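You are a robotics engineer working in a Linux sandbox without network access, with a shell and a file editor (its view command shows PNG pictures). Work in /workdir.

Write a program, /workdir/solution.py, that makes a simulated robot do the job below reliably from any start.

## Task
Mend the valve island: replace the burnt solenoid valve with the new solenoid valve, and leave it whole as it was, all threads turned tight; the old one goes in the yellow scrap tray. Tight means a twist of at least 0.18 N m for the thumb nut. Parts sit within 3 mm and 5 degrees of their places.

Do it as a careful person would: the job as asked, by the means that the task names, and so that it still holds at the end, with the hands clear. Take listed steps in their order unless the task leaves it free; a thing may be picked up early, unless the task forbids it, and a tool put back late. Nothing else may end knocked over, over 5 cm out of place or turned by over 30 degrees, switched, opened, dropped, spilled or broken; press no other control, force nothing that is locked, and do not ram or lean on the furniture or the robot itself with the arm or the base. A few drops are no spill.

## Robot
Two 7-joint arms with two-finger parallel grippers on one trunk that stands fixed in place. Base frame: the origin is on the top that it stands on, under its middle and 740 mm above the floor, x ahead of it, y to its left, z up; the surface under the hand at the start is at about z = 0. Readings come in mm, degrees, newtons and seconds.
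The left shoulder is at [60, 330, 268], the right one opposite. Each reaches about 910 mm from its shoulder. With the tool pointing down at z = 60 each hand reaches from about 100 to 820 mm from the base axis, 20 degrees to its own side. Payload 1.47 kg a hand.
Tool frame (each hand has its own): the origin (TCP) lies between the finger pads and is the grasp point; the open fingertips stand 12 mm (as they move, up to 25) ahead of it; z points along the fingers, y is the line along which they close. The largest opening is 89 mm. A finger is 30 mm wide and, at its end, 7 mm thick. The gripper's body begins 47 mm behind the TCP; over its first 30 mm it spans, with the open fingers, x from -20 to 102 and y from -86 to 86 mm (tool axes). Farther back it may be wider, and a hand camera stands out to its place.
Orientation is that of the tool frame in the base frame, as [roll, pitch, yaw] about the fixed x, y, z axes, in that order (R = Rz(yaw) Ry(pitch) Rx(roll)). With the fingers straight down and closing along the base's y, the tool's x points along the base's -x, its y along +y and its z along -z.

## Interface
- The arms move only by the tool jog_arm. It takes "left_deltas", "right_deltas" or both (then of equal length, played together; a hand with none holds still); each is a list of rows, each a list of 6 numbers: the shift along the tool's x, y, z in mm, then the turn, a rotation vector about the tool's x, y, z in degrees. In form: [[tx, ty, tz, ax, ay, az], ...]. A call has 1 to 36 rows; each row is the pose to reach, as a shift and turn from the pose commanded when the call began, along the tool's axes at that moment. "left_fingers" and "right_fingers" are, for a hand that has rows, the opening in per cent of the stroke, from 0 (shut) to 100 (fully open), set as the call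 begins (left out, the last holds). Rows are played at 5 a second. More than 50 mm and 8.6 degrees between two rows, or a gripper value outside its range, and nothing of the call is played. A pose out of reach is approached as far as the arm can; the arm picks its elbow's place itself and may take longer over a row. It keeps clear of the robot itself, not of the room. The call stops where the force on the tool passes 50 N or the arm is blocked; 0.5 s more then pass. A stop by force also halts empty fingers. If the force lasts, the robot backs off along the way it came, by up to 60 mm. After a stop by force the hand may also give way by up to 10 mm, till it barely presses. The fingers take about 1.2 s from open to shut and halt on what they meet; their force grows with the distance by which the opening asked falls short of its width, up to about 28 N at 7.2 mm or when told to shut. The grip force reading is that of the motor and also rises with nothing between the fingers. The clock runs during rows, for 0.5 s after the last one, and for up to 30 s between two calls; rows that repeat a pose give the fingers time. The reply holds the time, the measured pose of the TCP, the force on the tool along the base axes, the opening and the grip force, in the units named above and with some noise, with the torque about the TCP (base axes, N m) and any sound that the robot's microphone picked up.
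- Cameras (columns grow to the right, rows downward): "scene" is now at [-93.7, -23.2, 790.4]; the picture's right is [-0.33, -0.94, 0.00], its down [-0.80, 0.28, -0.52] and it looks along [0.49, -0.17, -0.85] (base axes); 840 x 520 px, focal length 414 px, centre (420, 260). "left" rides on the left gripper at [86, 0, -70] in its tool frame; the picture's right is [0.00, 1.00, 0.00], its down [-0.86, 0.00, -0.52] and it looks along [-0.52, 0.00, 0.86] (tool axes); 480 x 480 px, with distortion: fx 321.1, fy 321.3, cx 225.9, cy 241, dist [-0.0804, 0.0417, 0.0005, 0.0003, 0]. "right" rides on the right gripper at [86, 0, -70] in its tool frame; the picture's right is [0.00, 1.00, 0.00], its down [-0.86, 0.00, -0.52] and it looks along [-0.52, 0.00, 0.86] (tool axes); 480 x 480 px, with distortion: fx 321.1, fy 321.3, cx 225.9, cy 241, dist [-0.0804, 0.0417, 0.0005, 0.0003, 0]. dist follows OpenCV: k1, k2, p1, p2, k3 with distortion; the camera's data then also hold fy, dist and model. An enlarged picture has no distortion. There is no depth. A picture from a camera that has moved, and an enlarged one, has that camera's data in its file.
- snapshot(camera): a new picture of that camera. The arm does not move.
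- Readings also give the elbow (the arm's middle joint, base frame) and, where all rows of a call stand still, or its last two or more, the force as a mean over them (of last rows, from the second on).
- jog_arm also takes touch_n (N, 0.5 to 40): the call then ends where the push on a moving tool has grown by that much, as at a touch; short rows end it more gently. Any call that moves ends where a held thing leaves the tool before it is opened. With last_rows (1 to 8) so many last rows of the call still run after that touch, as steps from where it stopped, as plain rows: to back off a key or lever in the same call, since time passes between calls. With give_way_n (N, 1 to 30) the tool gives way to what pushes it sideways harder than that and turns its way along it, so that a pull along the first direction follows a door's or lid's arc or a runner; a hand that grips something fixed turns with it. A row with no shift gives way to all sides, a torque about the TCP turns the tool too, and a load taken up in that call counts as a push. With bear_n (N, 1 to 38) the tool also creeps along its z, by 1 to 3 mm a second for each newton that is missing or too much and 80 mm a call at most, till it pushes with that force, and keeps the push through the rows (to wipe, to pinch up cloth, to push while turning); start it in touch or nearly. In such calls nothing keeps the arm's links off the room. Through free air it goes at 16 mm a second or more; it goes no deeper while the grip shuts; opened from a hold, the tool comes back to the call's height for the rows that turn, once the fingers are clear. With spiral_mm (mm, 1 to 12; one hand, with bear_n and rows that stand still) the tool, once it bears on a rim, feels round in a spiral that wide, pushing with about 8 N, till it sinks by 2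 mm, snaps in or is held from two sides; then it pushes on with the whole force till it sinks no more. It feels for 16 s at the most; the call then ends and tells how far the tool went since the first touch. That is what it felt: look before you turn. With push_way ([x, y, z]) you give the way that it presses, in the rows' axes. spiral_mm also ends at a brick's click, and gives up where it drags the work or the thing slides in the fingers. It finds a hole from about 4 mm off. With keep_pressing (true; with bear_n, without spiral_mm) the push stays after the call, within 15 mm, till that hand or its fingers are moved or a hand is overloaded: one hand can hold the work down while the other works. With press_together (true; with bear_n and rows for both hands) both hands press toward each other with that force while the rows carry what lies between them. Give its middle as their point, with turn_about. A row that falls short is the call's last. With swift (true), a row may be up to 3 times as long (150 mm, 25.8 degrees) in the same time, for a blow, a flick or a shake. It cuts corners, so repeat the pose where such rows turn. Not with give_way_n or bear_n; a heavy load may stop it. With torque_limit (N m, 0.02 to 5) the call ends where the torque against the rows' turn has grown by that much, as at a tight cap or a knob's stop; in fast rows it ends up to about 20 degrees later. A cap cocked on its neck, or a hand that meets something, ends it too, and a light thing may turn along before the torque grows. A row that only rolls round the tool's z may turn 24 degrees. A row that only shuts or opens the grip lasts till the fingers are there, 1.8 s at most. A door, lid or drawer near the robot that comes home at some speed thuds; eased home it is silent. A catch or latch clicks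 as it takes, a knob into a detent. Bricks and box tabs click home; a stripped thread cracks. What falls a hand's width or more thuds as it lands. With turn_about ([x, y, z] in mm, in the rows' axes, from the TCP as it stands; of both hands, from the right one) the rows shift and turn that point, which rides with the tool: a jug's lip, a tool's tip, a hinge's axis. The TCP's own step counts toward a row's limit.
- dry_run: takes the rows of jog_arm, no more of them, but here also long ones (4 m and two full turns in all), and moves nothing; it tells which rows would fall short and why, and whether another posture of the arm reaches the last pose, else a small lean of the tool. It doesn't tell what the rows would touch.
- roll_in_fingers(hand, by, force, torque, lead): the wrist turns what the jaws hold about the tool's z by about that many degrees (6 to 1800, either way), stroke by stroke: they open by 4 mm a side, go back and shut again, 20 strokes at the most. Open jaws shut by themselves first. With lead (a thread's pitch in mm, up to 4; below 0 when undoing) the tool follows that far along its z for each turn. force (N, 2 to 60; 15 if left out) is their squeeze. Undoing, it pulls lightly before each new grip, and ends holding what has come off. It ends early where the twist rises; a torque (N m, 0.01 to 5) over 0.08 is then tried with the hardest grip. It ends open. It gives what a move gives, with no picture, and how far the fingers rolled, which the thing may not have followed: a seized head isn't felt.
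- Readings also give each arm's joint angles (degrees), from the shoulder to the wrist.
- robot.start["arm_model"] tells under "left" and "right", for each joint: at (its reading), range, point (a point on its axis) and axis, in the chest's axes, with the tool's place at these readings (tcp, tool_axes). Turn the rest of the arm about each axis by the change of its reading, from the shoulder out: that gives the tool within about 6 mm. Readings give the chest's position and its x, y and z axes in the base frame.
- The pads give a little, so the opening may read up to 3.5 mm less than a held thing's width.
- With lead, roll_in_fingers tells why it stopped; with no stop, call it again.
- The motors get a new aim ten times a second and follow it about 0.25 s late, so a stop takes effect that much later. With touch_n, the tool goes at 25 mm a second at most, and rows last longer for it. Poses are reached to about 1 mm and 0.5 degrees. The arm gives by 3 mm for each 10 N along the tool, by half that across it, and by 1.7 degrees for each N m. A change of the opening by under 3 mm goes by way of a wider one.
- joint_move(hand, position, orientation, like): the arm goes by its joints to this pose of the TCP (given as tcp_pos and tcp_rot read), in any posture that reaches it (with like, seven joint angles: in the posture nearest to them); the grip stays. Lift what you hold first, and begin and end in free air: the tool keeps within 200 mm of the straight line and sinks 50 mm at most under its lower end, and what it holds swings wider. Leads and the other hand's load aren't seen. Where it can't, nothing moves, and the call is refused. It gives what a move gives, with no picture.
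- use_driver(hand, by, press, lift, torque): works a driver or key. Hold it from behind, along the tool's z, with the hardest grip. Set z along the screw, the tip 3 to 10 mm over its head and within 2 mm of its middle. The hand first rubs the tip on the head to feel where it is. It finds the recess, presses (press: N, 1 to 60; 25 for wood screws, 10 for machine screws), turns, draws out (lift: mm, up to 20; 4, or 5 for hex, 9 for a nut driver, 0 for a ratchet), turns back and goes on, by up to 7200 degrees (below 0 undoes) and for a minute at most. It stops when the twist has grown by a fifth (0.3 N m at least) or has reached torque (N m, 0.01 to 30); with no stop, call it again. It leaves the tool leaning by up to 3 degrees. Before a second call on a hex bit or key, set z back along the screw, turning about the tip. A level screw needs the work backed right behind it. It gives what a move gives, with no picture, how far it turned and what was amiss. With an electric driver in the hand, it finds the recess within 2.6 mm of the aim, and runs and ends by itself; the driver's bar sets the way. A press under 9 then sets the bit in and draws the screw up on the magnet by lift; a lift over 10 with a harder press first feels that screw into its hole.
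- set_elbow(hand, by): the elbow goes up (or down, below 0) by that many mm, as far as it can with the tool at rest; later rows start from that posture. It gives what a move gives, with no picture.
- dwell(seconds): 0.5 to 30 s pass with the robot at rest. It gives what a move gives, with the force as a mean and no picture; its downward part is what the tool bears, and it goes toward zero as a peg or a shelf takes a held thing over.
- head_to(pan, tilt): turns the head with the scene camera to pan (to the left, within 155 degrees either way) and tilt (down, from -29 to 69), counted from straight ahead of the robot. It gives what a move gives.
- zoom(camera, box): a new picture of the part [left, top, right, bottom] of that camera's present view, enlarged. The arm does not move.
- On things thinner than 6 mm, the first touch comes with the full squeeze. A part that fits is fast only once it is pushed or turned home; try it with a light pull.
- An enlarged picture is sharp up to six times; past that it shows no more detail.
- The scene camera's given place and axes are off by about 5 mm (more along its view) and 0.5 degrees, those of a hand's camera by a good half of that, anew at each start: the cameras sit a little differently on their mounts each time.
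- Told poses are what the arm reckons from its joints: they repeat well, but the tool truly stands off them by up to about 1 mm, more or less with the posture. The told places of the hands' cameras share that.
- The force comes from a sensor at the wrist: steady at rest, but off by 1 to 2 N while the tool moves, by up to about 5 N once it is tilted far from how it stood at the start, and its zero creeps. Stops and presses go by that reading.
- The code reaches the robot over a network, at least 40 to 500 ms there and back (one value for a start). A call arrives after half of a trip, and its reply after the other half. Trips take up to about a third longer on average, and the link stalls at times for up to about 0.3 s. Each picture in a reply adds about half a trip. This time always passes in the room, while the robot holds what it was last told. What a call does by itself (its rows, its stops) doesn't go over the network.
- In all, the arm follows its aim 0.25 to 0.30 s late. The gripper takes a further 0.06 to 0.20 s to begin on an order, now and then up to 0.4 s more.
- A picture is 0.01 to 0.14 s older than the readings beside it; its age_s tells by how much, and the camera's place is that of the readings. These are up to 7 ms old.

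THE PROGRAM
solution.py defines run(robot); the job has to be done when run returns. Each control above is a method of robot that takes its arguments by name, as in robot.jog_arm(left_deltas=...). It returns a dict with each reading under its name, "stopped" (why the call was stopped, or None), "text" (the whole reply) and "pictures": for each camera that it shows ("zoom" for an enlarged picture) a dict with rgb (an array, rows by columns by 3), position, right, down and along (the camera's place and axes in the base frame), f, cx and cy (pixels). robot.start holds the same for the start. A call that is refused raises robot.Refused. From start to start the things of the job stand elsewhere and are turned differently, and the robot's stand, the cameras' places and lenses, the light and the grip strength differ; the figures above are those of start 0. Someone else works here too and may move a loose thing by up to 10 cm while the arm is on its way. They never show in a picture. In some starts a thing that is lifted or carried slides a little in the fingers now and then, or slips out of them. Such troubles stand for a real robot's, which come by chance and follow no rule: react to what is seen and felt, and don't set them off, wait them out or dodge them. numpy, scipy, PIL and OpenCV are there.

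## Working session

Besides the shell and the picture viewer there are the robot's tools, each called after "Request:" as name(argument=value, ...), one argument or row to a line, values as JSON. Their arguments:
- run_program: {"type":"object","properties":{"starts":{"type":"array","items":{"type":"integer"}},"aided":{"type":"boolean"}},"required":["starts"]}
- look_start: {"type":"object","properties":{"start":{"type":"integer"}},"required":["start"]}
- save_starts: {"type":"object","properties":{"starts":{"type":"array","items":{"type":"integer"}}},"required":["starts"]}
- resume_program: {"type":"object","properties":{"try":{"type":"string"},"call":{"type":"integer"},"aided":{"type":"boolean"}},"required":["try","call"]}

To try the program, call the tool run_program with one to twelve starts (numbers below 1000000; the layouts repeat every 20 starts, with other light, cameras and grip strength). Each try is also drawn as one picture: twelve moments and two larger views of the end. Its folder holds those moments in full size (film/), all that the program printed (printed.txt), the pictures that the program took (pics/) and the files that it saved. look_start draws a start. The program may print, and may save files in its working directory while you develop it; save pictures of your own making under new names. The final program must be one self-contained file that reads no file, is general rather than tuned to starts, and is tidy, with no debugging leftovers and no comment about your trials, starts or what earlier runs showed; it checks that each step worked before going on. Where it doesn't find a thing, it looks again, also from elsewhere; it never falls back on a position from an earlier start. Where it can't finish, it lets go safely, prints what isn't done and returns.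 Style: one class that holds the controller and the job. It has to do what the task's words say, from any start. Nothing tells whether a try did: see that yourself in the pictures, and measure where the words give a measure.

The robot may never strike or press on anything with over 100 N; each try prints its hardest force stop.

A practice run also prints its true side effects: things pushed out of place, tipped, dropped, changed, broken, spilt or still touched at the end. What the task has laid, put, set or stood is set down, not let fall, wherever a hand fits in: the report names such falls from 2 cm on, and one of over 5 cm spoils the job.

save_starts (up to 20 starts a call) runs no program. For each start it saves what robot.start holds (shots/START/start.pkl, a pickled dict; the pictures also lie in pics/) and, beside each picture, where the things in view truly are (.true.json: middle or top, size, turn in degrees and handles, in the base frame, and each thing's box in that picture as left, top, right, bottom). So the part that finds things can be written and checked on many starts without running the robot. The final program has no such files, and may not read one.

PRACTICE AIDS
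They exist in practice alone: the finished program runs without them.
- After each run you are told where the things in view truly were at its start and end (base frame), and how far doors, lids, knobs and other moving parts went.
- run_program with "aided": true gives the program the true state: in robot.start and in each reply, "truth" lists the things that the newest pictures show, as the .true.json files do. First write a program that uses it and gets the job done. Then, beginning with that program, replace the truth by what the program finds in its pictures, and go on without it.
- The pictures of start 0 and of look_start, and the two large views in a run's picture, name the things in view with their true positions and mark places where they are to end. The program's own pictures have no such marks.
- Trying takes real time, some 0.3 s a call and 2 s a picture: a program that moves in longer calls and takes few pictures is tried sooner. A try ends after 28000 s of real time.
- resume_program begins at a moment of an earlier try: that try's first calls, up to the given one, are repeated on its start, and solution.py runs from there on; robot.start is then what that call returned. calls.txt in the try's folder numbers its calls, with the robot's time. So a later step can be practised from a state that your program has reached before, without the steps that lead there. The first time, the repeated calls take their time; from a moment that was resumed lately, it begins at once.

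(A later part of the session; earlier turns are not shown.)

```bash
cd /workdir && ls && cat build.sh && wc -l src/* && cat src/a_head.py
```

```text
build.sh
pics
runs
shots
solution.py
src
start0
tmp
#!/bin/bash
# build.sh | build.sh dev [expfile] | build.sh resume RUN STEP [expfile]
cd /workdir
cat src/[a-y]_*.py > solution.py
if [ "$1" = dev ]; then cat src/z_dev.py $2 >> solution.py; fi
if [ "$1" = resume ]; then cat src/z_dev.py $4 >> solution.py
python3 -c "
import base64,zlib
print('RESUME = (%r, $3)' % base64.b64encode(zlib.compress(open('runs/$2/state$3.pkl','rb').read())).decode())" >> solution.py; grep "^STEP $3 " runs/$2/log.txt; fi
python3 -m py_compile solution.py && rm -rf __pycache__; wc -l solution.py
  204 src/a_head.py
  230 src/b_motion.py
  223 src/c_vision.py
  251 src/d_find.py
  426 src/e_job.py
  100 src/z_dev.py
 1434 total
"""Mend the valve island: swap the burnt solenoid valve for the new one.

Lengths are in mm, angles in degrees, and poses are 4 x 4 matrices in the base frame.
The island's frame lies on the table under the middle of the clamp bar, with x from
valve A to valve E and y toward the contact bridge. A part's frame lies under its foot.
"""
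import heapq
import itertools

import cv2
import numpy as np
from scipy.optimize import least_squares
from scipy.spatial.transform import Rotation

inv = np.linalg.inv
norm = np.linalg.norm


def frame(x=0.0, y=0.0, z=0.0, rx=0.0, ry=0.0, rz=0.0):
    """The pose made of a shift and a rotation vector."""
    pose = np.eye(4)
    pose[:3, :3] = cv2.Rodrigues(np.radians([rx, ry, rz], dtype=float))[0]
    pose[:3, 3] = x, y, z
    return pose


def unframe(pose):
    return np.r_[pose[:3, 3], Rotation.from_matrix(pose[:3, :3]).as_rotvec(degrees=True)]


def apply(pose, points):
    return np.asarray(points, float) @ pose[:3, :3].T + pose[:3, 3]


def raised(pose, by):
    return frame(z=by) @ pose


def backed(tool, by):
    """A tool's pose drawn upward in the plane of its fingers."""
    way = [0, 0, 1] - tool[:3, 1] * tool[2, 1]
    return frame(*by * way / norm(way)) @ tool


def tilt(pose):
    return np.degrees(np.arccos(np.clip(pose[2, 2], -1, 1)))


def wrap(angle):
    return (angle + 180.0) % 360.0 - 180.0


def bearing(vector):
    return np.degrees(np.arctan2(vector[1], vector[0]))


def block(low, high, bevel=0.0):
    """The corners of a box with bevelled edges."""
    low, high = np.array(low, float), np.array(high, float)
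    signs = np.array(list(itertools.product((-1, 1), repeat=3)))
    halves = [(high - low) / 2 - bevel * (1 - axis) for axis in np.eye(3)]
    return np.unique(np.vstack([(low + high) / 2 + signs * half for half in halves]), axis=0)


def drum(x, y, *rings):
    """The points of upright circles, each given as (radius, height)."""
    turn = np.linspace(0, 2 * np.pi, 24, endpoint=False)
    return np.vstack([np.c_[x + r * np.cos(turn), y + r * np.sin(turn), 0 * turn + z] for r, z in rings])


def moved(shape, pose):
    return [(hue, apply(pose, points), solid) for hue, points, solid in shape]


def corners(shape):
    return np.vstack([points for _, points, _ in shape])


def landed(shape, pose):
    """A shape's pose let down onto the table."""
    return raised(pose, -apply(pose, corners(shape))[:, 2].min())


def beads(start, end, radius, count=5):
    """A row of spheres, each as (x, y, z, radius)."""
    return np.c_[np.linspace(start, end, count), np.full(count, radius)]


def lowest(pose, spheres):
    return (apply(pose, spheres[:, :3])[:, 2] - spheres[:, 3]).min()


def tip_reach(opening):
    """How far the fingertips stand ahead of the TCP."""
    return np.interp(opening, (0, 20, 40, 62, 89), (24.6, 25.2, 24.0, 20.4, 12.4))


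def gripper(opening):
    """Spheres that cover a hand and its camera, in the tool's frame."""
    half, tip = opening / 2, tip_reach(opening)
    finger = np.array([(15, half, tip, 0), (15, half + 7, tip, 0), (10, half + 3, tip - 5, 5), (7, half + 6, tip - 22, 9)])
    side = np.vstack([finger, finger * [-1, 1, 1, 1], (0, half + 14, -35, 16), (0, half + 22, -62, 22), (78, 22, -72, 26)])
    return np.vstack([side, side * [1, -1, 1, 1], beads((0, 0, -105), (0, 0, -250), 52, 4)])


# A shape is a list of convex marks, its body first: (what sets it off from its surround, its points, is it solid).
YELLOW, RED, BLUE, LIGHT, DARK, ANY = range(6)
SLOTS = {"valve A": -64, "valve B": -32, "valve C": 0, "valve D": 32, "valve E": 64}
NUTS = ("nut at A", "nut at E")
VALVES = ("new valve", "burnt valve")
LONG = ("bridge", "bar")


def valve_shape(body_hue, coil_hue):
    return [(body_hue, block((-10, -28, 9.5), (10, 28, 33), 1.5), True),
            (coil_hue, block((-10, 6, 33), (10, 28, 49), 1.5), True),
            (LIGHT, block((-5.6, 13, 49.2), (-2.4, 21, 49.2)), False),
            (LIGHT, block((2.4, 13, 49.2), (5.6, 21, 49.2)), False),
            (YELLOW, drum(0, -14, (4, 1), (4, 9), (3, 0)), True),
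            (YELLOW, drum(0, 14, (3, 1), (3, 9), (2, 0)), True)]


NUT = [(YELLOW, drum(0, 0, (11.6, 4), (12.6, 5), (12.6, 14), (11.6, 15)), True),
       (DARK, drum(0, 0, (3.2, 15)), False),
       (ANY, drum(0, 0, (7, 0), (7, 4)), True),
       (DARK, drum(0, 0, (3.2, 0)), False)]
SHAPES = {
    "bridge": [(ANY, block((-96, -10, 10), (96, 10, 28), 2), True),
               (YELLOW, drum(-88, 0, (3, 1), (3, 10), (2, 0)), True),
               (YELLOW, drum(88, 0, (2, 1), (2, 10), (1.2, 0)), True)]
              + [(YELLOW, drum(x + 7, 0, (2, 28.2)), False) for x in SLOTS.values()]
              + [(LIGHT, block((x - 10, -6, 28), (x + 2, 6, 28)), False) for x in SLOTS.values()],
    "bar": [(ANY, block((-124, -8, 0), (124, 8, 6), 0.6), True),
            (RED, block((-25, -6, 6), (25, 6, 22), 2.5), True)]
           + [(DARK, drum(x, 0, (3.5, 5.5)), False) for x in (-112, 112)],
    NUTS[0]: NUT,
    NUTS[1]: NUT,
    "new valve": valve_shape(BLUE, DARK),
    "burnt valve": valve_shape(RED, ANY),
    "tray": [(YELLOW, np.vstack([drum(x, y, (10, 30), (4, 0)) for x in (-58.5, 58.5) for y in (-68.5, 68.5)]), True)],
    "leaflet": [(LIGHT, block((-210, 0, 0), (210, 2, 310)), True)],
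}
HOMES = {"bridge": frame(0, 29, 64), "bar": frame(0, 0, 58), NUTS[0]: frame(-112, 0, 64), NUTS[1]: frame(112, 0, 64),
         **{name: frame(x, 12, 25) for name, x in SLOTS.items()}}
SHAPES["island"] = (moved(SHAPES["bridge"], HOMES["bridge"]) + moved(SHAPES["bar"][1:2], HOMES["bar"])
                    + moved(NUT[:2], HOMES[NUTS[0]]) + moved(NUT[:2], HOMES[NUTS[1]]))
SHAPES["valve row"] = [mark for name in SLOTS for mark in moved(valve_shape(ANY, ANY)[:4], HOMES[name])]

# The boxes that a thing fills, each as its lowest and its highest corner.
SOLIDS = {name: np.array([(points.min(0), points.max(0)) for _, points, solid in shape if solid])
          for name, shape in SHAPES.items()}
SOLIDS.update(dict.fromkeys(SLOTS, SOLIDS["new valve"]))
SOLIDS["tray"] = np.array([((-69, -79, 0), (69, 79, 4)), ((-69, -79, 0), (-58, 79, 30)), ((58, -79, 0), (69, 79, 30)),
                           ((-69, -79, 0), (69, -68, 30)), ((-69, 68, 0), (69, 79, 30))])
SOLIDS["manifold"] = np.array([((-130, -26, 0), (130, 54, 34)), ((-150, -16, 0), (150, 44, 6)), ((-72, 54, 0), (72, 120, 28)),
                               ((-95, 20, 34), (-81, 38, 74)), ((-116, -4, 34), (-108, 4, 78)),
                               ((81, 20, 34), (95, 38, 74)), ((108, -4, 34), (116, 4, 78))])
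LEVELS = (0, 34, 60, 74)    # the heights on which a fallen part may come to rest

# For each part: the TCP's height over its foot in the grip, its width between the fingers,
# and how far over its seat it first meets the island.
GRIPS = {"bridge": (38.5, 20, 10), "bar": (33, 12, 20),
         **dict.fromkeys(NUTS, (28, 25, 14)), **dict.fromkeys(VALVES, (39.5, 56, 9))}

# The ways in which each part can lie on the table, upright first.
FACES = [frame(rx=rx, ry=ry) for rx, ry in ((0, 0), (90, 0), (-90, 0), (180, 0), (0, 90), (0, -90))]
RESTS = {name: [landed(SHAPES[name], face) for face in faces]
         for names, faces in ((LONG, FACES[:4]), (NUTS, FACES), (VALVES, FACES + [frame(rx=155)])) for name in names}

HANDS = ("left", "right")
OTHER = {"left": "right", "right": "left"}
DOWN = frame(rx=180)    # the tool pointing down, with its camera toward x
WRIST_TURN = 140        # how far the last joint is turned either way
HOVER = 55              # how far over a grip the hand stands to look
TRAY_FLOOR = 4
TURNING_HEIGHT = 33     # of the TCP over a nut's seat while it turns the nut
PITCH = 1.0             # of the nuts' thread
THREAD = 5.7            # how far a nut rises before it is off its thread
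TIGHT, FIRM = 0.25, 0.42    # the twists (N m) that a nut has to withstand, and that it is given at most
LIKELY = 0.45           # the share of a thing's outline that a picture has to show


class ValveIslandMender:
    """The controller and the job.

    A step that cannot be done raises RuntimeError. A part that gets away, and has to be looked for
    and taken anew, raises InterruptedError.
    """

    def __init__(self, robot):
        self.robot = robot
        self.reading = dict(robot.start)
        self.aim = {hand: self.tool(hand) for hand in HANDS}        # the commanded poses
        self.lenses, self.mount = {}, {}        # each camera's whole view, and its pose on what carries it
        for camera, picture in robot.start["pictures"].items():
            self.note_camera(camera, picture)
        self.hand = self.worker = HANDS[0]      # the hand now in use, and the one that works on the island
        self.island = np.eye(4)
        self.lies = {}                          # the pose of each thing that is not in the hand
        self.homes = {}                         # the pose of each part in its seat
        self.held, self.width = None, 0.0
        self.grip = self.seems = np.eye(4)      # the held part's pose in the tool's frame, and how a picture showed it
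        self.cells, self.bare = None, None      # a grid over the table, and where it was seen to be empty
```

```bash
cd /workdir && cat src/b_motion.py
```

```text
class ValveIslandMender:
    """The controller and the job.

    A step that cannot be done raises RuntimeError; a part that leaves the fingers raises InterruptedError.
    """

    def __init__(self, robot):
        self.robot = robot
        self.reading = dict(robot.start)
        self.aim = {hand: self.tool(hand) for hand in HANDS}        # the commanded poses
        self.lenses, self.mount = {}, {}        # each camera's whole view, and its pose on what carries it
        for camera, picture in robot.start["pictures"].items():
            self.note_camera(camera, picture)
        self.hand = self.worker = HANDS[0]      # the hand now in use, and the one that works on the island
        self.island = np.eye(4)
        self.lies = {}                          # the pose of each thing that is not in the hand
        self.homes = {}                         # the pose of each part in its seat
        self.held, self.width = None, 0.0
        self.grip = self.seems = np.eye(4)      # the held part's pose in the tool's frame, and how a picture showed it
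        self.cells, self.bare = None, None      # a grid over the table, and where it was seen to be empty
        self.sides = {}                         # from which side each part was gripped in its seat

    # ------------------------------------------------------------------ moving

    def call(self, control, **arguments):
        reply = getattr(self.robot, control)(**arguments)
        self.reading.update(reply)
        return reply

    def read(self, name, hand=None):
        return np.array(self.reading[f"{hand or self.hand}_{name}"], float)

    def tool(self, hand=None):
        """The measured pose of a hand."""
        pose = frame(*self.read("tcp_pos", hand))
        pose[:3, :3] = Rotation.from_euler("xyz", self.read("tcp_rot", hand), degrees=True).as_matrix()
        return pose

    def rows(self, poses):
        return {self.hand + "_deltas": [unframe(inv(self.aim[self.hand]) @ pose).tolist() for pose in poses]}

    def play(self, poses, opening=None, **options):
        """Take the tool through these poses, with the fingers at an opening. Tells whether nothing stopped it."""
        if opening is not None:
            options[self.hand + "_fingers"] = float(np.clip((opening + 0.6) / 0.9, 0, 100)) if opening else 0
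        for first in range(0, len(poses), 36):
            part = poses[first:first + 36]
            reply = self.call("jog_arm", **self.rows(part), **options)
            short = "out of reach" in reply["text"]
            self.aim[self.hand] = self.tool() if short or reply["stopped"] or "bear_n" in options else part[-1]
            self.check_held()
            if short:
                raise RuntimeError("the arm cannot reach its goal")
            if reply["stopped"]:
                return False
        return True

    def line(self, goal, step=40.0):
        start = self.aim[self.hand]
        way = unframe(inv(start) @ goal)
        count = int(max(norm(way[:3]) / step, norm(way[3:]) / 8)) + 1
        return [start @ frame(*way * share) for share in np.arange(1, count + 1) / count]

    def move(self, goal, step=40.0, opening=None):
        """Go straight to a pose through free air."""
        if not self.play(self.line(goal, step) + [goal], opening):
            raise RuntimeError("the hand met something on its way")

    def feel(self, by, force, step=2.0):
        """Go up or down until the push has grown by a force. Tells whether it has."""
        start = self.aim[self.hand]
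        goal = backed(start, by)
        if self.play(self.line(goal, step) + [goal], touch_n=force):
            return False
        self.aim[self.hand] = backed(start, (self.tool() - start)[:3, 3] @ (goal - start)[:3, 3] / by)
        return True

    def weigh(self, pose):
        """Go to a pose close by, and tell the upward force on the tool at rest there."""
        self.play(self.line(pose, 2.0) + [pose] * 3)
        return self.read("ft_force")[2]

    def fingers(self, opening):
        self.play([self.aim[self.hand]], opening)

    def check_held(self):
        stop = str(self.reading.get("stopped"))
        if self.held and ("left the tool" in stop or self.read("opening") < max(self.width - 5, self.width / 2)):
            name, self.held = self.held, None
            self.lies[name] = self.tool() @ self.grip
            raise InterruptedError(f"The {name} slipped out of the fingers.")

    def reach(self, goal):
        """Go to a pose by the lowest way that is clear: straight up, across by the joints, straight down.

        Tells whether there is such a way.
        """
        for height in (0, 70, 95, 115, 135, 160, 200, 260, 340, 450):
            first, last = (raised(pose, max(0.0, height - pose[2, 3])) for pose in (self.aim[self.hand], goal))
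            ends = self.posture(self.hand, first, self.read("joint angles")), self.posture(self.hand, last)
            if ends[0] is None or ends[1] is None or any(
                    self.clearance_in_passing(angles) < (12 if self.held else 6) for angles in np.linspace(*ends, 16)):
                continue
            if first[2, 3] > self.aim[self.hand][2, 3]:
                self.move(first)
            if self.swing(last, ends[1]):
                if last[2, 3] > goal[2, 3]:
                    self.move(goal)
                return True
        return False

    def travel(self, goal):
        if not self.reach(goal):
            raise RuntimeError("there is no clear way for the arm")

    def swing(self, goal, angles):
        """Go to a pose by the joints. Tells whether the robot takes that order."""
        turn = Rotation.from_matrix(goal[:3, :3]).as_euler("xyz", degrees=True)
        try:
            reply = self.call("joint_move", hand=self.hand, position=goal[:3, 3].tolist(),
                              orientation=turn.tolist(), like=angles.tolist())
        except self.robot.Refused:
            return False
        self.aim[self.hand] = self.tool() if reply["stopped"] else goal
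        self.check_held()
        if reply["stopped"]:
            raise RuntimeError("the hand met something on its way")
        return True

    def park(self, hand):
        """Draw a hand up high toward the place where it began, out of the way and out of the head's view."""
        self.hand = hand
        way = (self.robot.start[hand + "_tcp_pos"] - self.base()) * [1, 1, 0]
        goal = frame(*self.base() + 280 * way / norm(way) + [0, 0, 590])
        if self.lies:
            self.travel(goal @ frame(rz=bearing(way)) @ DOWN)
        else:
            goal[:3, :3] = self.aim[hand][:3, :3]
            self.move(goal, 48)

    # ------------------------------------------------------------------ the arms and the room around them

    def base(self, hand=None):
        return np.array(self.robot.start["arm_model"][hand or self.hand]["point"][0]) * [1, 1, 0]

    def azimuth(self, pose, hand=None):
        return bearing(pose[:3, 3] - self.base(hand))

    def links(self, hand, angles):
        """The tool's pose, and each joint's place and axis, at these joint angles."""
        arm = self.robot.start["arm_model"][hand]
        pose = frame(*self.robot.start["chest position"])
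        places, axes = [], []
        for place, axis, turn in zip(np.array(arm["point"]), np.array(arm["axis"]), angles - arm["at"]):
            places.append(apply(pose, place))
            axes.append(pose[:3, :3] @ axis)
            spin = frame(0, 0, 0, *axis * turn)
            spin[:3, 3] = place - spin[:3, :3] @ place
            pose = pose @ spin
        tool = frame(*arm["tcp"])
        tool[:3, :3] = np.transpose(arm["tool_axes"])
        return pose @ tool, np.array(places), np.array(axes)

    def posture(self, hand, goal, near=None):
        """Joint angles that reach a pose, or None: those nearest to some given ones, else with the elbow on top."""
        arm = self.robot.start["arm_model"][hand]
        sense, azimuth = np.sign(arm["axis"][0][2]), self.azimuth(goal @ frame(z=-200), hand)
        angles = near
        if near is None:
            angles = np.array([sense * azimuth, -20, 0, 130, 0, 70, sense * wrap(azimuth - bearing(goal[:3, 0]))])
        for _ in range(40):
            tool, places, axes = self.links(hand, angles)
            error = np.r_[(goal - tool)[:3, 3] / 200, np.radians(unframe(goal @ inv(tool))[3:])]
            if norm(error) < 2e-3:
                low, high = np.transpose(arm["range"])
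                turned = near is None and abs(angles[6]) > WRIST_TURN + 4
                return None if turned or np.any(angles < low + 2) or np.any(angles > high - 2) else angles
            slopes = np.vstack([np.cross(axes, tool[:3, 3] - places).T / 200, axes.T])
            slopes[:, 2] *= near is not None
            step = slopes.T @ np.linalg.solve(slopes @ slopes.T + 1e-4 * np.eye(6), error)
            angles = angles + np.degrees(step) * min(1.0, 0.3 / np.abs(step).max())
        return None

    def bulk(self, hand, angles, spheres):
        """Spheres that cover an arm: its column, its links, and these ones that ride on the tool."""
        tool, places, axes = self.links(hand, angles)
        shoulder, elbow, wrist = places[1], places[3], places[4]
        column = np.vstack([beads(self.base(hand), shoulder, 55), beads(shoulder, shoulder - 80 * axes[1], 55, 2)])
        links = np.vstack([beads(shoulder - 40 * axes[1], elbow, 62), beads(elbow, wrist, 55, 7)])
        return column, links, np.c_[apply(tool, spheres[:, :3]), spheres[:, 3]]

    def gaps(self, points, name):
        """How far each point is from a thing."""
        local = apply(inv(self.lies[name]), points)[..., None, :]
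        return norm(local - np.clip(local, SOLIDS[name][:, 0], SOLIDS[name][:, 1]), axis=-1).min(-1)

    def clearance(self, hand, angles, spheres, without=None):
        """How near an arm with these spheres on its tool comes to the things or to the rest of the robot."""
        other = OTHER[hand]
        column, links, riders = self.bulk(hand, angles, spheres)
        robot = np.vstack([*self.bulk(other, self.read("joint angles", other), gripper(self.read("opening", other))),
                           beads((0, 0, 20), (0, 0, 110), 52, 3),
                           beads((0, 0, 120), self.mount["scene"][:3, 3], 22, 20)])
        arm = np.vstack([links, riders])
        gaps = [(norm(mine[:, None, :3] - theirs[:, :3], axis=2) - mine[:, 3:] - theirs[:, 3]).min()
                for mine, theirs in ((arm, robot), (riders, column))]
        return min(gaps + [(self.gaps(arm[:, :3], name) - arm[:, 3]).min() for name in self.lies if name != without])

    def clearance_in_passing(self, angles):
        """The clearance of the arm in use with what it holds, also from the table."""
        spheres = gripper(self.read("opening"))
        if self.held:
            low, high = SOLIDS[self.held][:, 0].min(0), SOLIDS[self.held][:, 1].max(0)
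            load = np.vstack([np.linspace((low[0], y, z), (high[0], y, z), 21)
                              for y in np.linspace(low[1], high[1], 3) for z in (low[2], high[2])])
            spheres = np.vstack([spheres, np.c_[apply(self.grip, load), np.zeros(len(load))]])
        return min(self.clearance(self.hand, angles, spheres), lowest(self.links(self.hand, angles)[0], spheres))

    def room(self, pose):
        """The clearance of the arm in use with the tool passing a pose; far below zero if it cannot get there."""
        angles = self.posture(self.hand, pose)
        return -999.0 if angles is None else self.clearance_in_passing(angles)

    def room_to_grip(self, hand, pose, opening, name):
        """The clearance of an arm that has its open fingers round a part."""
        angles = self.posture(hand, pose)
        return -999.0 if angles is None else self.clearance(hand, angles, gripper(opening), name)
```

```bash
cd /workdir && cat src/c_vision.py
```

```text
    # ------------------------------------------------------------------ seeing

    @staticmethod
    def lens(picture):
        return {"f": picture["f"], "centre": np.array([picture["cx"], picture["cy"]]),
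                "size": np.array(picture["rgb"].shape[1::-1])}

    def carrier(self, camera):
        return self.tool(camera) if camera in HANDS else np.eye(4)

    def note_camera(self, camera, picture):
        pose = frame(*picture["position"])
        axes = np.transpose([picture["right"], picture["down"], picture["along"]])
        pose[:3, :3] = Rotation.from_matrix(axes).as_matrix()
        self.lenses[camera], self.mount[camera] = self.lens(picture), inv(self.carrier(camera)) @ pose

    def make_view(self, picture, camera):
        """A picture with its camera's pose, its colour channels and the fingers in it."""
        rgb = cv2.GaussianBlur(picture["rgb"].astype(np.float32), (0, 0), 1.0)
        tint = rgb / (rgb.mean(2, keepdims=True) + 1)
        greyish = np.ptp(tint, axis=2) < 0.45
        if greyish.mean() > 0.1:
            rgb /= np.maximum(np.median(tint[greyish], axis=0), 0.5)
        r, g, b = rgb.transpose(2, 0, 1)
        top = rgb.max(2) + 20
        light = np.log(rgb.mean(2) + 15)
        light = (light - np.median(light)) / 0.5
        channels = np.dstack([(np.minimum(r, g) - b) / top / 0.3, (r - np.maximum(g, b)) / top / 0.4,
                              (b - np.maximum(r, (r + g) / 2)) / top / 0.3, light])
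        channels[..., :3] = np.maximum(channels[..., :3], 0)
        view = {**self.lens(picture), "camera": self.carrier(camera) @ self.mount[camera],
                "channels": channels.astype(np.float32), "hiding": []}
        if camera in HANDS:
            half = self.read("opening", camera) / 2
            tip = tip_reach(2 * half)
            fingers = [((-16, half, tip - 44), (16, half + 8, tip + 1)), ((-11, half, -60), (11, half + 15, tip - 9)),
                       ((-12, half, -60), (12, half + 50, tip - 38))]
            view["hiding"] = [(self.tool(camera) @ side, np.array(box, float))
                              for side in (np.eye(4), frame(rz=180)) for box in fingers]
        return view

    @staticmethod
    def project(view, points):
        """The pixels of points that are given in the camera's frame."""
        return view["centre"] + view["f"] * points[..., :2] / np.maximum(points[..., 2:], 1.0)

    @staticmethod
    def cast(view, pixels, height):
        """Where the rays through these pixels come down to a height."""
        flat = (np.asarray(pixels, float) - view["centre"]) / view["f"]
        rays = np.concatenate([flat, np.ones_like(flat[..., :1])], -1) @ view["camera"][:3, :3].T
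        eye = view["camera"][:3, 3]
        return eye + rays * (height - eye[2]) / np.minimum(rays[..., 2:], -1e-3)

    @staticmethod
    def sample(view, pixels):
        """The channels at these pixels."""
        flat = pixels.reshape(-1, 2).astype(np.float32)
        count = len(flat)
        flat = np.resize(flat, (count // 512 + 1, 512, 2))
        values = cv2.remap(view["channels"], flat, None, cv2.INTER_LINEAR, borderMode=cv2.BORDER_REPLICATE)
        return values.reshape(-1, 4)[:count].reshape(*pixels.shape[:-1], 4)

    @staticmethod
    def in_picture(view, pixels, margin=3):
        return np.all((pixels > margin) & (pixels < view["size"] - 1 - margin), axis=-1)

    @staticmethod
    def behind(points, eye, box):
        """Which of the points a box hides from the eye, all in the box's frame."""
        way = eye - points
        way[np.abs(way) < 1e-9] = 1e-9
        ends = (box[:, None] - points) / way
        return np.maximum(ends.min(0).max(1), 0) < np.minimum(ends.max(0).min(1), 1)

    def outline(self, view, shape, pose):
        """Visible points on the outlines of a shape's marks, with their outward normals and hues."""
        to_camera = inv(view["camera"]) @ pose
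        found = []
        for index, (hue, points, _) in enumerate(shape):
            seen = apply(to_camera, points)
            if seen[:, 2].min() < 15:
                continue
            pixels = self.project(view, seen)
            hull = cv2.convexHull(pixels.astype(np.float32), returnPoints=False)[:, 0]
            sides = pixels[np.roll(hull, -1)] - pixels[hull]
            lengths = np.maximum(norm(sides, axis=1), 1e-6)
            count = int(np.clip(lengths.sum() / 8, 12, 64))
            dues = np.minimum(lengths, lengths.sum() / 8)
            along = (np.arange(count) + 0.5) * dues.sum() / count
            side = np.searchsorted(np.cumsum(dues), along)
            share = ((along - np.cumsum(dues)[side]) / dues[side] + 1)[:, None]
            places = points[hull[side]] * (1 - share) + points[np.roll(hull, -1)[side]] * share
            normals = sides[side][:, ::-1] * [1, -1] / lengths[side, None]
            found.append(np.c_[places, normals, np.full(count, hue), np.full(count, index)])
        found = np.vstack(found + [np.zeros((0, 7))])
        places = found[:, :3]
        keep = self.in_picture(view, self.project(view, apply(to_camera, places)))
        for index, (_, points, solid) in enumerate(shape):
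            if solid:
                box = np.array([points.min(0) + 0.6, points.max(0) - 0.6])
                keep &= (found[:, 6] == index) | ~self.behind(places, inv(to_camera)[:3, 3], box)
        for place, box in view["hiding"]:
            keep &= ~self.behind(apply(inv(place) @ pose, places), apply(inv(place), view["camera"][:3, 3]), box)
        return places[keep], found[keep, 3:5], found[keep, 5].astype(int)

    def edges(self, view, shape, pose, reach):
        """For each outline point the best edge within reach (mm) of it, and how clear that edge is."""
        places, normals, hues = self.outline(view, shape, pose)
        seen = apply(inv(view["camera"]) @ pose, places)
        pixels = self.project(view, seen)
        scale = view["f"] / seen[:, 2]
        steps = np.linspace(-1, 1, 41)
        offsets = steps * np.maximum(reach * scale, 2.0)[:, None]
        gap = np.maximum(2.0, 0.15 * reach * scale)[:, None]
        inner, outer = (self.sample(view, pixels[:, None] + normals[:, None] * (offsets + sign * gap)[..., None])
                        for sign in (-1, 1))
        drop = inner - outer
        drop = np.dstack([drop, -drop[..., LIGHT], norm(drop * [0.7, 0.7, 0.7, 1.5], axis=2)])
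        drop = drop[np.arange(len(hues)), :, hues]
        strength = np.tanh(np.maximum(drop, 0) / 0.8) * np.exp(-0.7 * steps ** 2)
        peak = strength.argmax(1)
        near = np.abs(offsets - np.take_along_axis(offsets, peak[:, None], 1)) <= 1.5 * gap
        weights = near * np.maximum(drop - 0.6 * np.take_along_axis(drop, peak[:, None], 1), 0) + 1e-9
        offset = (weights * offsets).sum(1) / weights.sum(1)
        return {"places": places, "normals": normals, "hues": hues, "scale": scale, "miss": offset / scale,
                "pixels": pixels + normals * offset[:, None],
                "clear": np.clip(np.take_along_axis(drop, peak[:, None], 1)[:, 0] / 0.3, 0, 1)}

    def fit(self, views, shape, model, spread, reaches):
        """Fit model(x, view) -> (pose of the shape, pose of the camera) to the edges in the views.

        spread is how far each of x is expected to lie from zero. Returns x and the share
        of the outline that the pictures bear out.
        """
        spread = np.array(spread, float)
        x = np.zeros(len(spread))

        def measure(reach):
            poses = [model(x, view) for view in views]
            return [self.edges({**view, "camera": camera}, shape, pose, reach)
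                    for view, (pose, camera) in zip(views, poses)]

        def misfit(x, found, soft):
            rows = []
            for view, edge in zip(views, found):
                pose, camera = model(x, view)
                gap = self.project(view, apply(inv(camera) @ pose, edge["places"])) - edge["pixels"]
                gap = (gap * edge["normals"]).sum(1) / edge["scale"] / soft
                rows.append(edge["clear"] * np.sign(gap) * np.sqrt(np.log1p(gap ** 2)))
            return np.concatenate(rows + [x / spread])

        for reach in reaches:
            x = least_squares(misfit, x, args=(measure(reach), reach / 4), x_scale=spread, max_nfev=12).x
        found = measure(1.5 * reaches[-1])
        borne = np.concatenate([edge["clear"] * (np.abs(edge["miss"]) < 0.8 * reaches[-1]) for edge in found])
        return x, borne.sum() / (len(borne) + 10)

    def fit_pose(self, views, shape, guess, axes, spread, reaches):
        """Refine a pose by shifts along and turns about the given axes; one with no spread is left out."""
        free = np.flatnonzero(spread)

        def model(x, view):
            return axes @ frame(*x @ np.eye(6)[free]) @ inv(axes) @ guess, view["camera"]

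        x, score = self.fit(views, shape, model, np.array(spread)[free], reaches)
        return model(x, views[0])[0], score

    def fit_flat(self, views, shape, guesses, reaches):
        """Refine poses of a shape that may only have been pushed and turned on its support. The best comes first."""
        fits = [self.fit_pose(views, shape, guess, frame(*guess[:3, 3]), (10, 10, 0, 0, 0, 10), reaches)
                for guess in guesses]
        return sorted(fits, key=lambda fit: -fit[1])

    @staticmethod
    def patches(view, hue):
        """The patches of a hue, as (middle, number of pixels)."""
        _, _, stats, middles = cv2.connectedComponentsWithStats((view["channels"][..., hue] > 0.55).astype(np.uint8))
        return [(middle, count) for middle, count in zip(middles[1:], stats[1:, 4]) if count >= 6]

    def guesses(self, view, shape, rest, around, radius, count):
        """The likeliest poses of a resting shape: one of its coloured marks is laid on a patch of that hue."""
        shape = moved(shape, rest)
        foot = corners(shape)[:, 2].min()
        marks = [(hue, points) for hue, points, _ in shape if hue != ANY and points[:, 2].mean() > foot + 4.5]
        probes = []
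        for hue, points in marks:
            middle = points.mean(0)
            spokes = (points - middle)[::max(1, len(points) // 12)]
            outside = spokes * [1, 1, 0] * (1 + 7 / np.maximum(norm(spokes[:, :2], axis=1, keepdims=True), 1))
            weight = np.sqrt(np.ptp(points, axis=0).max()) * (1.0 if hue <= BLUE else 0.3)
            probes.append((hue, middle + np.array([0.4 * spokes, 0.8 * spokes, outside]), weight))
        anchors = [(hue, points.mean(0), np.prod(np.sort(np.ptp(points, axis=0))[1:]))
                   for hue, points in marks if hue <= BLUE]
        turns = np.arange(0, 360, 1.5)
        spins = Rotation.from_euler("z", turns[:, None], degrees=True).as_matrix()
        ranked = []
        for hue, middle, size in anchors:
            for pixel, pixel_count in self.patches(view, hue) if size > max(size for *_, size in anchors) / 3 else []:
                place = self.cast(view, pixel, middle[2])
                area = pixel_count * (apply(inv(view["camera"]), place)[2] / view["f"]) ** 2
                if not 0.15 < area / size < 3 or norm((place - around)[:2]) > radius + norm(middle[:2]):
                    continue
                origins = place - spins @ middle
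                score = np.zeros(len(turns))
                for kind, spots, weight in probes:
                    spots = origins[:, None, None] + np.einsum("tij,knj->tkni", spins, spots)
                    pixels = self.project(view, apply(inv(view["camera"]), spots))
                    value = self.sample(view, pixels)[..., min(kind, LIGHT)] * (-1 if kind == DARK else 1)
                    value = np.where(self.in_picture(view, pixels), np.clip(value, 0, 1), 0.2)
                    score += weight * value.mean(2) @ [0.5, 0.5, -0.7]
                score[norm((origins - around)[:, :2], axis=1) > radius] = -1
                for _ in range(4):
                    best = score.argmax()
                    if score[best] > 0:
                        ranked.append((score[best], frame(*origins[best], rz=turns[best]) @ rest))
                    score[np.abs(wrap(turns - turns[best])) < 25] = -1
        kept = []
        for _, pose in sorted(ranked, key=lambda entry: -entry[0]):
            if len(kept) < count and all(norm(unframe(inv(other) @ pose)) > 6 for other in kept):
                kept.append(pose)
        return kept
```

```bash
cd /workdir && cat src/d_find.py
```

```text
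    def look(self, name=None, pose=None, margin=12.0, camera=None):
        """A new view from the hand in use or from the head: enlarged round a thing, if one is named."""
        camera = camera or self.hand
        lens = self.lenses[camera]
        box = np.r_[0, 0, lens["size"]]
        if name:
            seen = apply(inv(self.carrier(camera) @ self.mount[camera]) @ pose, corners(SHAPES[name]))
            pixels = np.clip(self.project(lens, seen), 0, lens["size"])
            half = np.ptp(pixels, axis=0).max() / 2 + margin * lens["f"] / max(seen[:, 2].mean(), 50)
            half = np.clip(half, 45, lens["size"].min() / 2)
            middle = np.clip((pixels.min(0) + pixels.max(0)) / 2, half, lens["size"] - half)
            box = np.r_[middle - half, middle + half]
        reply = self.call("zoom", camera=camera, box=[int(edge) for edge in box])
        view = self.make_view(reply["pictures"]["zoom"], camera)
        if self.held and name != self.held:
            view["hiding"] += [(self.tool() @ self.grip, box + [[-1], [1]]) for box in SOLIDS[self.held]]
        if "manifold" in self.lies:
            view["hiding"].append((self.island, SOLIDS["manifold"][0] + [[1], [-1]]))
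        return view

    # ------------------------------------------------------------------ finding

    def plausible(self, name, pose):
        """Whether a thing can lie so: where no other one is, and on the table or on another."""
        points = apply(pose, corners(SHAPES[name]))
        others = [other for other in self.lies if other != name]
        return (all(self.gaps(points.mean(0), other) > 3 for other in others)
                and (points[:, 2].min() < 6 or any(self.gaps(points, other).min() < 20 for other in others)))

    def conjectures(self, name, view, rests, around, radius, count):
        return [guess for rest in rests for guess in self.guesses(view, SHAPES[name], rest, around, radius, count)
                if self.plausible(name, guess)]

    def identify(self, name, views, rests, guess, finest):
        """The pose of a thing near a guess that the views bear out best, and how well."""
        shape = SHAPES[name]
        reaches = (25, 20, 12, 6, 4) if name == "tray" else (10, 5, 2.5, finest)
        guesses = [pose for view in views[:2]
                   for pose in self.conjectures(name, view, rests, guess[:3, 3], 60, 2 if rests[1:] else 4)]
        fits = self.fit_flat(views, shape, [guess] + guesses, reaches)
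        if rests[1:]:
            askew = [self.fit_pose(views, shape, pose, pose @ frame(*corners(shape).mean(0)), (8,) * 6, (10,) + reaches)
                     for pose, _ in fits[:5]]
            fits = ([(pose, score - 0.07) for pose, score in askew]
                    + [(pose, score) for pose, score in fits if np.allclose(pose, landed(shape, pose), atol=0.5)])
        return max(fits, key=lambda fit: fit[1] * self.plausible(name, fit[0]))

    def recognise(self, name, camera, rests=(np.eye(4),), near=None, wrong=()):
        """Look for a thing, and closer at each likely place but the wrong ones. Returns its pose, or None."""
        guesses = self.conjectures(name, self.look(camera=camera), rests, self.island[:3, 3], 1000, 30)
        if near is not None:
            guesses.sort(key=lambda guess: norm((guess - near)[:2, 3]))
        tried = list(wrong)
        for guess in guesses:
            if len(tried) < len(wrong) + 6 and all(norm((guess - other)[:3, 3]) > 35 for other in tried):
                tried.append(guess)
                view = self.look(name, guess, 40, camera)
                pose, score = self.identify(name, [view], rests, guess, 1.8 if camera == "scene" else 1.2)
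                if score > (0.35 if name == "island" else 0.5) and self.plausible(name, pose):
                    return pose
        return None

    def stations(self, place, height):
        """Poses from which the hand's camera looks down on a place, each from another side."""
        for heading in (0, 120, -120, 60, -60, 180):
            spot = frame(*place[:2, 3], rz=self.azimuth(place) + heading)
            poses = [spot @ frame(ry=-lean) @ frame(z=height) @ DOWN for lean in (10, -20, 35)]
            yield from itertools.islice((pose for pose in poses if self.room(pose) > 15), 1)

    def examine(self, name, rests, guess):
        """Look at a part from several sides to see how it lies. Returns its pose, or None if it is not that part."""
        views = []
        for station in self.stations(guess, 220 if name in LONG else 170):
            if len(views) < 3 and self.reach(station):
                views.append(self.look(name, guess, 25))
        if len(views) < 2:
            return guess
        pose, score = self.identify(name, views, rests, guess, 1.0)
        return pose if score > LIKELY else None

    def viewpoints(self, place):
        """Bring cameras to bear on a place and then on all of the table, naming each when it is ready."""
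        if place is not None:
            for station in itertools.islice(self.stations(place, 230), 3):
                if self.reach(station):
                    yield self.hand
        yield "scene"
        for turn in (0, -50, 50, -100, 100):
            if self.overlook(turn):
                yield self.hand
        self.park(self.hand)
        yield from self.head_round()

    def head_round(self):
        """Turn the head from side to side, beginning where it is, naming its camera each time it is ready."""
        yield "scene"
        for pan in (0, -50, 50, 100, -100):
            self.call("head_to", pan=pan, tilt=58)
            self.note_camera("scene", self.call("snapshot", camera="scene")["pictures"]["scene"])
            yield "scene"

    def overlook(self, turn):
        """Hold the hand's camera high over the table, so far round from the island. Tells whether that is possible."""
        pose = frame(*self.base(), rz=self.azimuth(self.island) + turn) @ frame(330, 0, 310, ry=-20) @ DOWN
        return self.room(pose) > 20 and self.reach(pose)

    def search(self, name):
        """Find a thing that is not where it was thought to be, or whose place is not known yet."""
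        self.use(self.worker)
        last, wrong = self.lies.pop(name, None), []
        rests = [raised(rest, level) for level in LEVELS for rest in RESTS[name]] if name in RESTS else [np.eye(4)]
        for camera in self.viewpoints(last):
            guess = self.recognise(name, camera, rests, last, wrong)
            if guess is None:
                continue
            pose = self.examine(name, rests, guess) if name in RESTS else guess
            if pose is not None:
                turned = name == "bar" and pose[:3, 0] @ last[:3, 0] < 0
                self.lies[name] = pose @ frame(rz=180 * turned)
                return
            wrong.append(guess)
        raise RuntimeError(f"the {name} is nowhere to be seen")

    def find_island(self):
        for camera in self.head_round():
            pose = self.recognise("island", camera)
            if pose is not None:
                return self.set_island(pose)
        raise RuntimeError("the valve island is nowhere to be seen")

    def set_island(self, pose):
        self.island = self.lies["manifold"] = pose
        self.homes = {name: pose @ home for name, home in HOMES.items()}
        self.lies.update(self.homes)

    def find_leaflet(self, view):
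        """Find the leaflet that leans behind the island, by its light face against the table."""
        across, up = np.linspace(-200, 200, 14), np.linspace(15, 150, 5)
        rim = np.vstack([np.c_[across, 0 * across, 0 * across, 0 * across, 0 * across, -np.ones(14)]]
                        + [np.c_[0 * up + 210 * side, 0 * up, up, 0 * up + side, 0 * up, 0 * up] for side in (-1, 1)])
        pairs = np.array([rim[:, :3] - 8 * rim[:, 3:], rim[:, :3] + 8 * rim[:, 3:]])
        leans = [frame(rz=turn) @ frame(rx=-27) for turn in range(-30, 31, 3)]
        places = np.array(list(itertools.product(range(-300, 301, 10), range(90, 301, 10), [0])))
        points = np.array([apply(lean, pairs) for lean in leans])[:, None] + places[:, None, None]
        pixels = self.project(view, apply(inv(view["camera"]) @ self.island, points))
        light = self.sample(view, pixels)[..., LIGHT]
        contrast = np.clip(light[:, :, 0] - light[:, :, 1], -0.3, 0.8).mean(2)
        turn, place = np.unravel_index(contrast.argmax(), contrast.shape)
        if contrast.max() > 0.3:
            guess = self.island @ frame(*places[place]) @ leans[turn]
            self.lies["leaflet"] = self.fit_flat([view], SHAPES["leaflet"], [guess], (12, 8))[0][0]

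    def note_table(self, view):
        """Mark the cells that look like the table round the island as bare."""
        seen = apply(inv(view["camera"]), self.cells)
        pixels = self.project(view, seen)
        shown = self.in_picture(view, pixels) & (seen[..., 2] > 50)
        colour = self.sample(view, pixels)
        known = shown & (self.bare if self.bare.any() else np.abs(self.gaps(self.cells, "manifold") - 70) < 40)
        if known.sum() > 30:
            self.bare |= shown & np.all(np.abs(colour - np.median(colour[known], axis=0)) < [0.3, 0.3, 0.3, 0.6], axis=-1)

    def inspect_island(self):
        """Views of the island from several sides, and those in which it was found with its pose there."""
        stations = [(180, -10, 29, 200, "bridge"), (180, 0, 29, 135, "bridge"), (180, -112, 0, 150, NUTS[0]),
                    (90, 0, 20, 190, "bridge"), (-90, 0, 38, 190, "bridge"),
                    (0, 112, 0, 150, NUTS[1]), (0, 0, 29, 135, "bridge"), (0, 10, 29, 200, "bridge")]
        views, sightings = [], []
        for heading, x, y, z, name in stations:
            station = self.island @ frame(x, y, z, rz=heading) @ DOWN
            if self.room(station) < 8 or not self.reach(station):
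                continue
            views.append(self.look(name, self.homes[name], 16 if sightings else 30))
            if name == "bridge":
                guesses = [self.island] + self.guesses(views[-1], SHAPES["island"], np.eye(4), self.island[:3, 3], 70, 2)
                pose, score = self.fit_flat(views[-1:], SHAPES["island"], guesses, (10, 6, 3, 1.5))[0]
                if score > LIKELY:
                    sightings.append((views[-1], pose))
                    self.set_island(frame(*(pose - self.island)[:3, 3] / len(sightings)) @ self.island
                                    if sightings[1:] else pose)
        return views, sightings

    def calibrate(self):
        """Work out the island's pose and the hand camera's true place from views of the island."""
        views, sightings = self.inspect_island()
        spread, spots = np.array([3, 3, 3, 0.3, 0.3, 0.3, 10, 10, 3]), block((-60, 0, 80), (60, 30, 90))

        def model(x, view):
            return self.island @ frame(x[6], x[7], rz=x[8]), view["camera"] @ frame(*x[:6])

        def pixels(view, pose, camera):
            return self.project(view, apply(inv(camera) @ pose, spots)).ravel() * 150 / view["f"]

        def misfit(x):
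            return np.concatenate([pixels(view, *model(x, view)) - pixels(view, pose, view["camera"])
                                   for view, pose in sightings] + [x / spread])

        rough = least_squares(misfit, 0 * spread, loss="soft_l1").x
        x, score = self.fit(views, SHAPES["island"], lambda x, view: model(x + rough, view), spread,
                            (4, 2.5, 1.5, 0.8, 0.8)) if len(sightings) > 2 else (0, 0)
        if score < 0.7:
            raise RuntimeError("the valve island cannot be measured")
        self.mount[self.hand] = self.mount[self.hand] @ frame(*(x + rough)[:6])
        self.set_island(model(x + rough, views[0])[0])

    def survey(self):
        """Learn where everything is."""
        for hand in HANDS:
            self.park(hand)
        self.find_island()
        self.hand = self.worker = min(HANDS, key=lambda hand: norm(self.base(hand) - self.island[:3, 3]))
        grid = np.mgrid[-600:601:10, -380:301:10, 0:1][..., 0].transpose(1, 2, 0)
        self.cells, self.bare = apply(self.island, grid), np.zeros(grid.shape[:2], bool)
        view = self.look(camera="scene")
        self.find_leaflet(view)
        self.note_table(view)
        for name in ("new valve", "tray"):
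            pose = self.recognise(name, "scene")
            if pose is not None:
                self.lies[name] = pose
        glimpsed = self.island
        self.calibrate()
        shift = frame(*(self.island - glimpsed)[:3, 3])
        self.mount["scene"] = shift @ self.mount["scene"]
        self.cells = apply(shift, self.cells)
        self.lies.update({name: shift @ self.lies[name] for name in ("leaflet", "new valve", "tray") if name in self.lies})
        for turn in (-45, 45):
            if self.overlook(turn):
                self.note_table(self.look())
        for name in ("new valve", "tray"):
            if name not in self.lies:
                self.search(name)

    def find_burnt_valve(self):
        """Find the one valve in the row that is not blue, and its seat."""
        self.use(self.worker)
        tops = np.array([[(x + dx, y, 58) for dx in (-5, 0, 5) for y in (-12, -4, 4, 12)] for x in SLOTS.values()])
        for heading, x in ((0, 0), (180, 0), (0, 30), (180, -30)):
            if not self.reach(self.island @ frame(x, 5, 150, rz=heading) @ DOWN):
                continue
            view = self.look("valve row", self.island)
            row = self.fit_pose([view], SHAPES["valve row"], self.island, self.island, (1, 1, 0, 0, 0, 0), (4, 2.5, 1.5, 0.8))[0]
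            blue = np.median(self.sample(view, self.project(view, apply(inv(view["camera"]) @ row, tops)))[..., BLUE], axis=1)
            if np.sum(blue < 0.4 * np.median(blue)) == 1:
                slot = list(SLOTS)[blue.argmin()]
                del self.lies[slot]
                self.lies["burnt valve"] = self.homes["burnt valve"] = self.homes["new valve"] = row @ HOMES[slot]
                return
        raise RuntimeError("no valve looks burnt")
```

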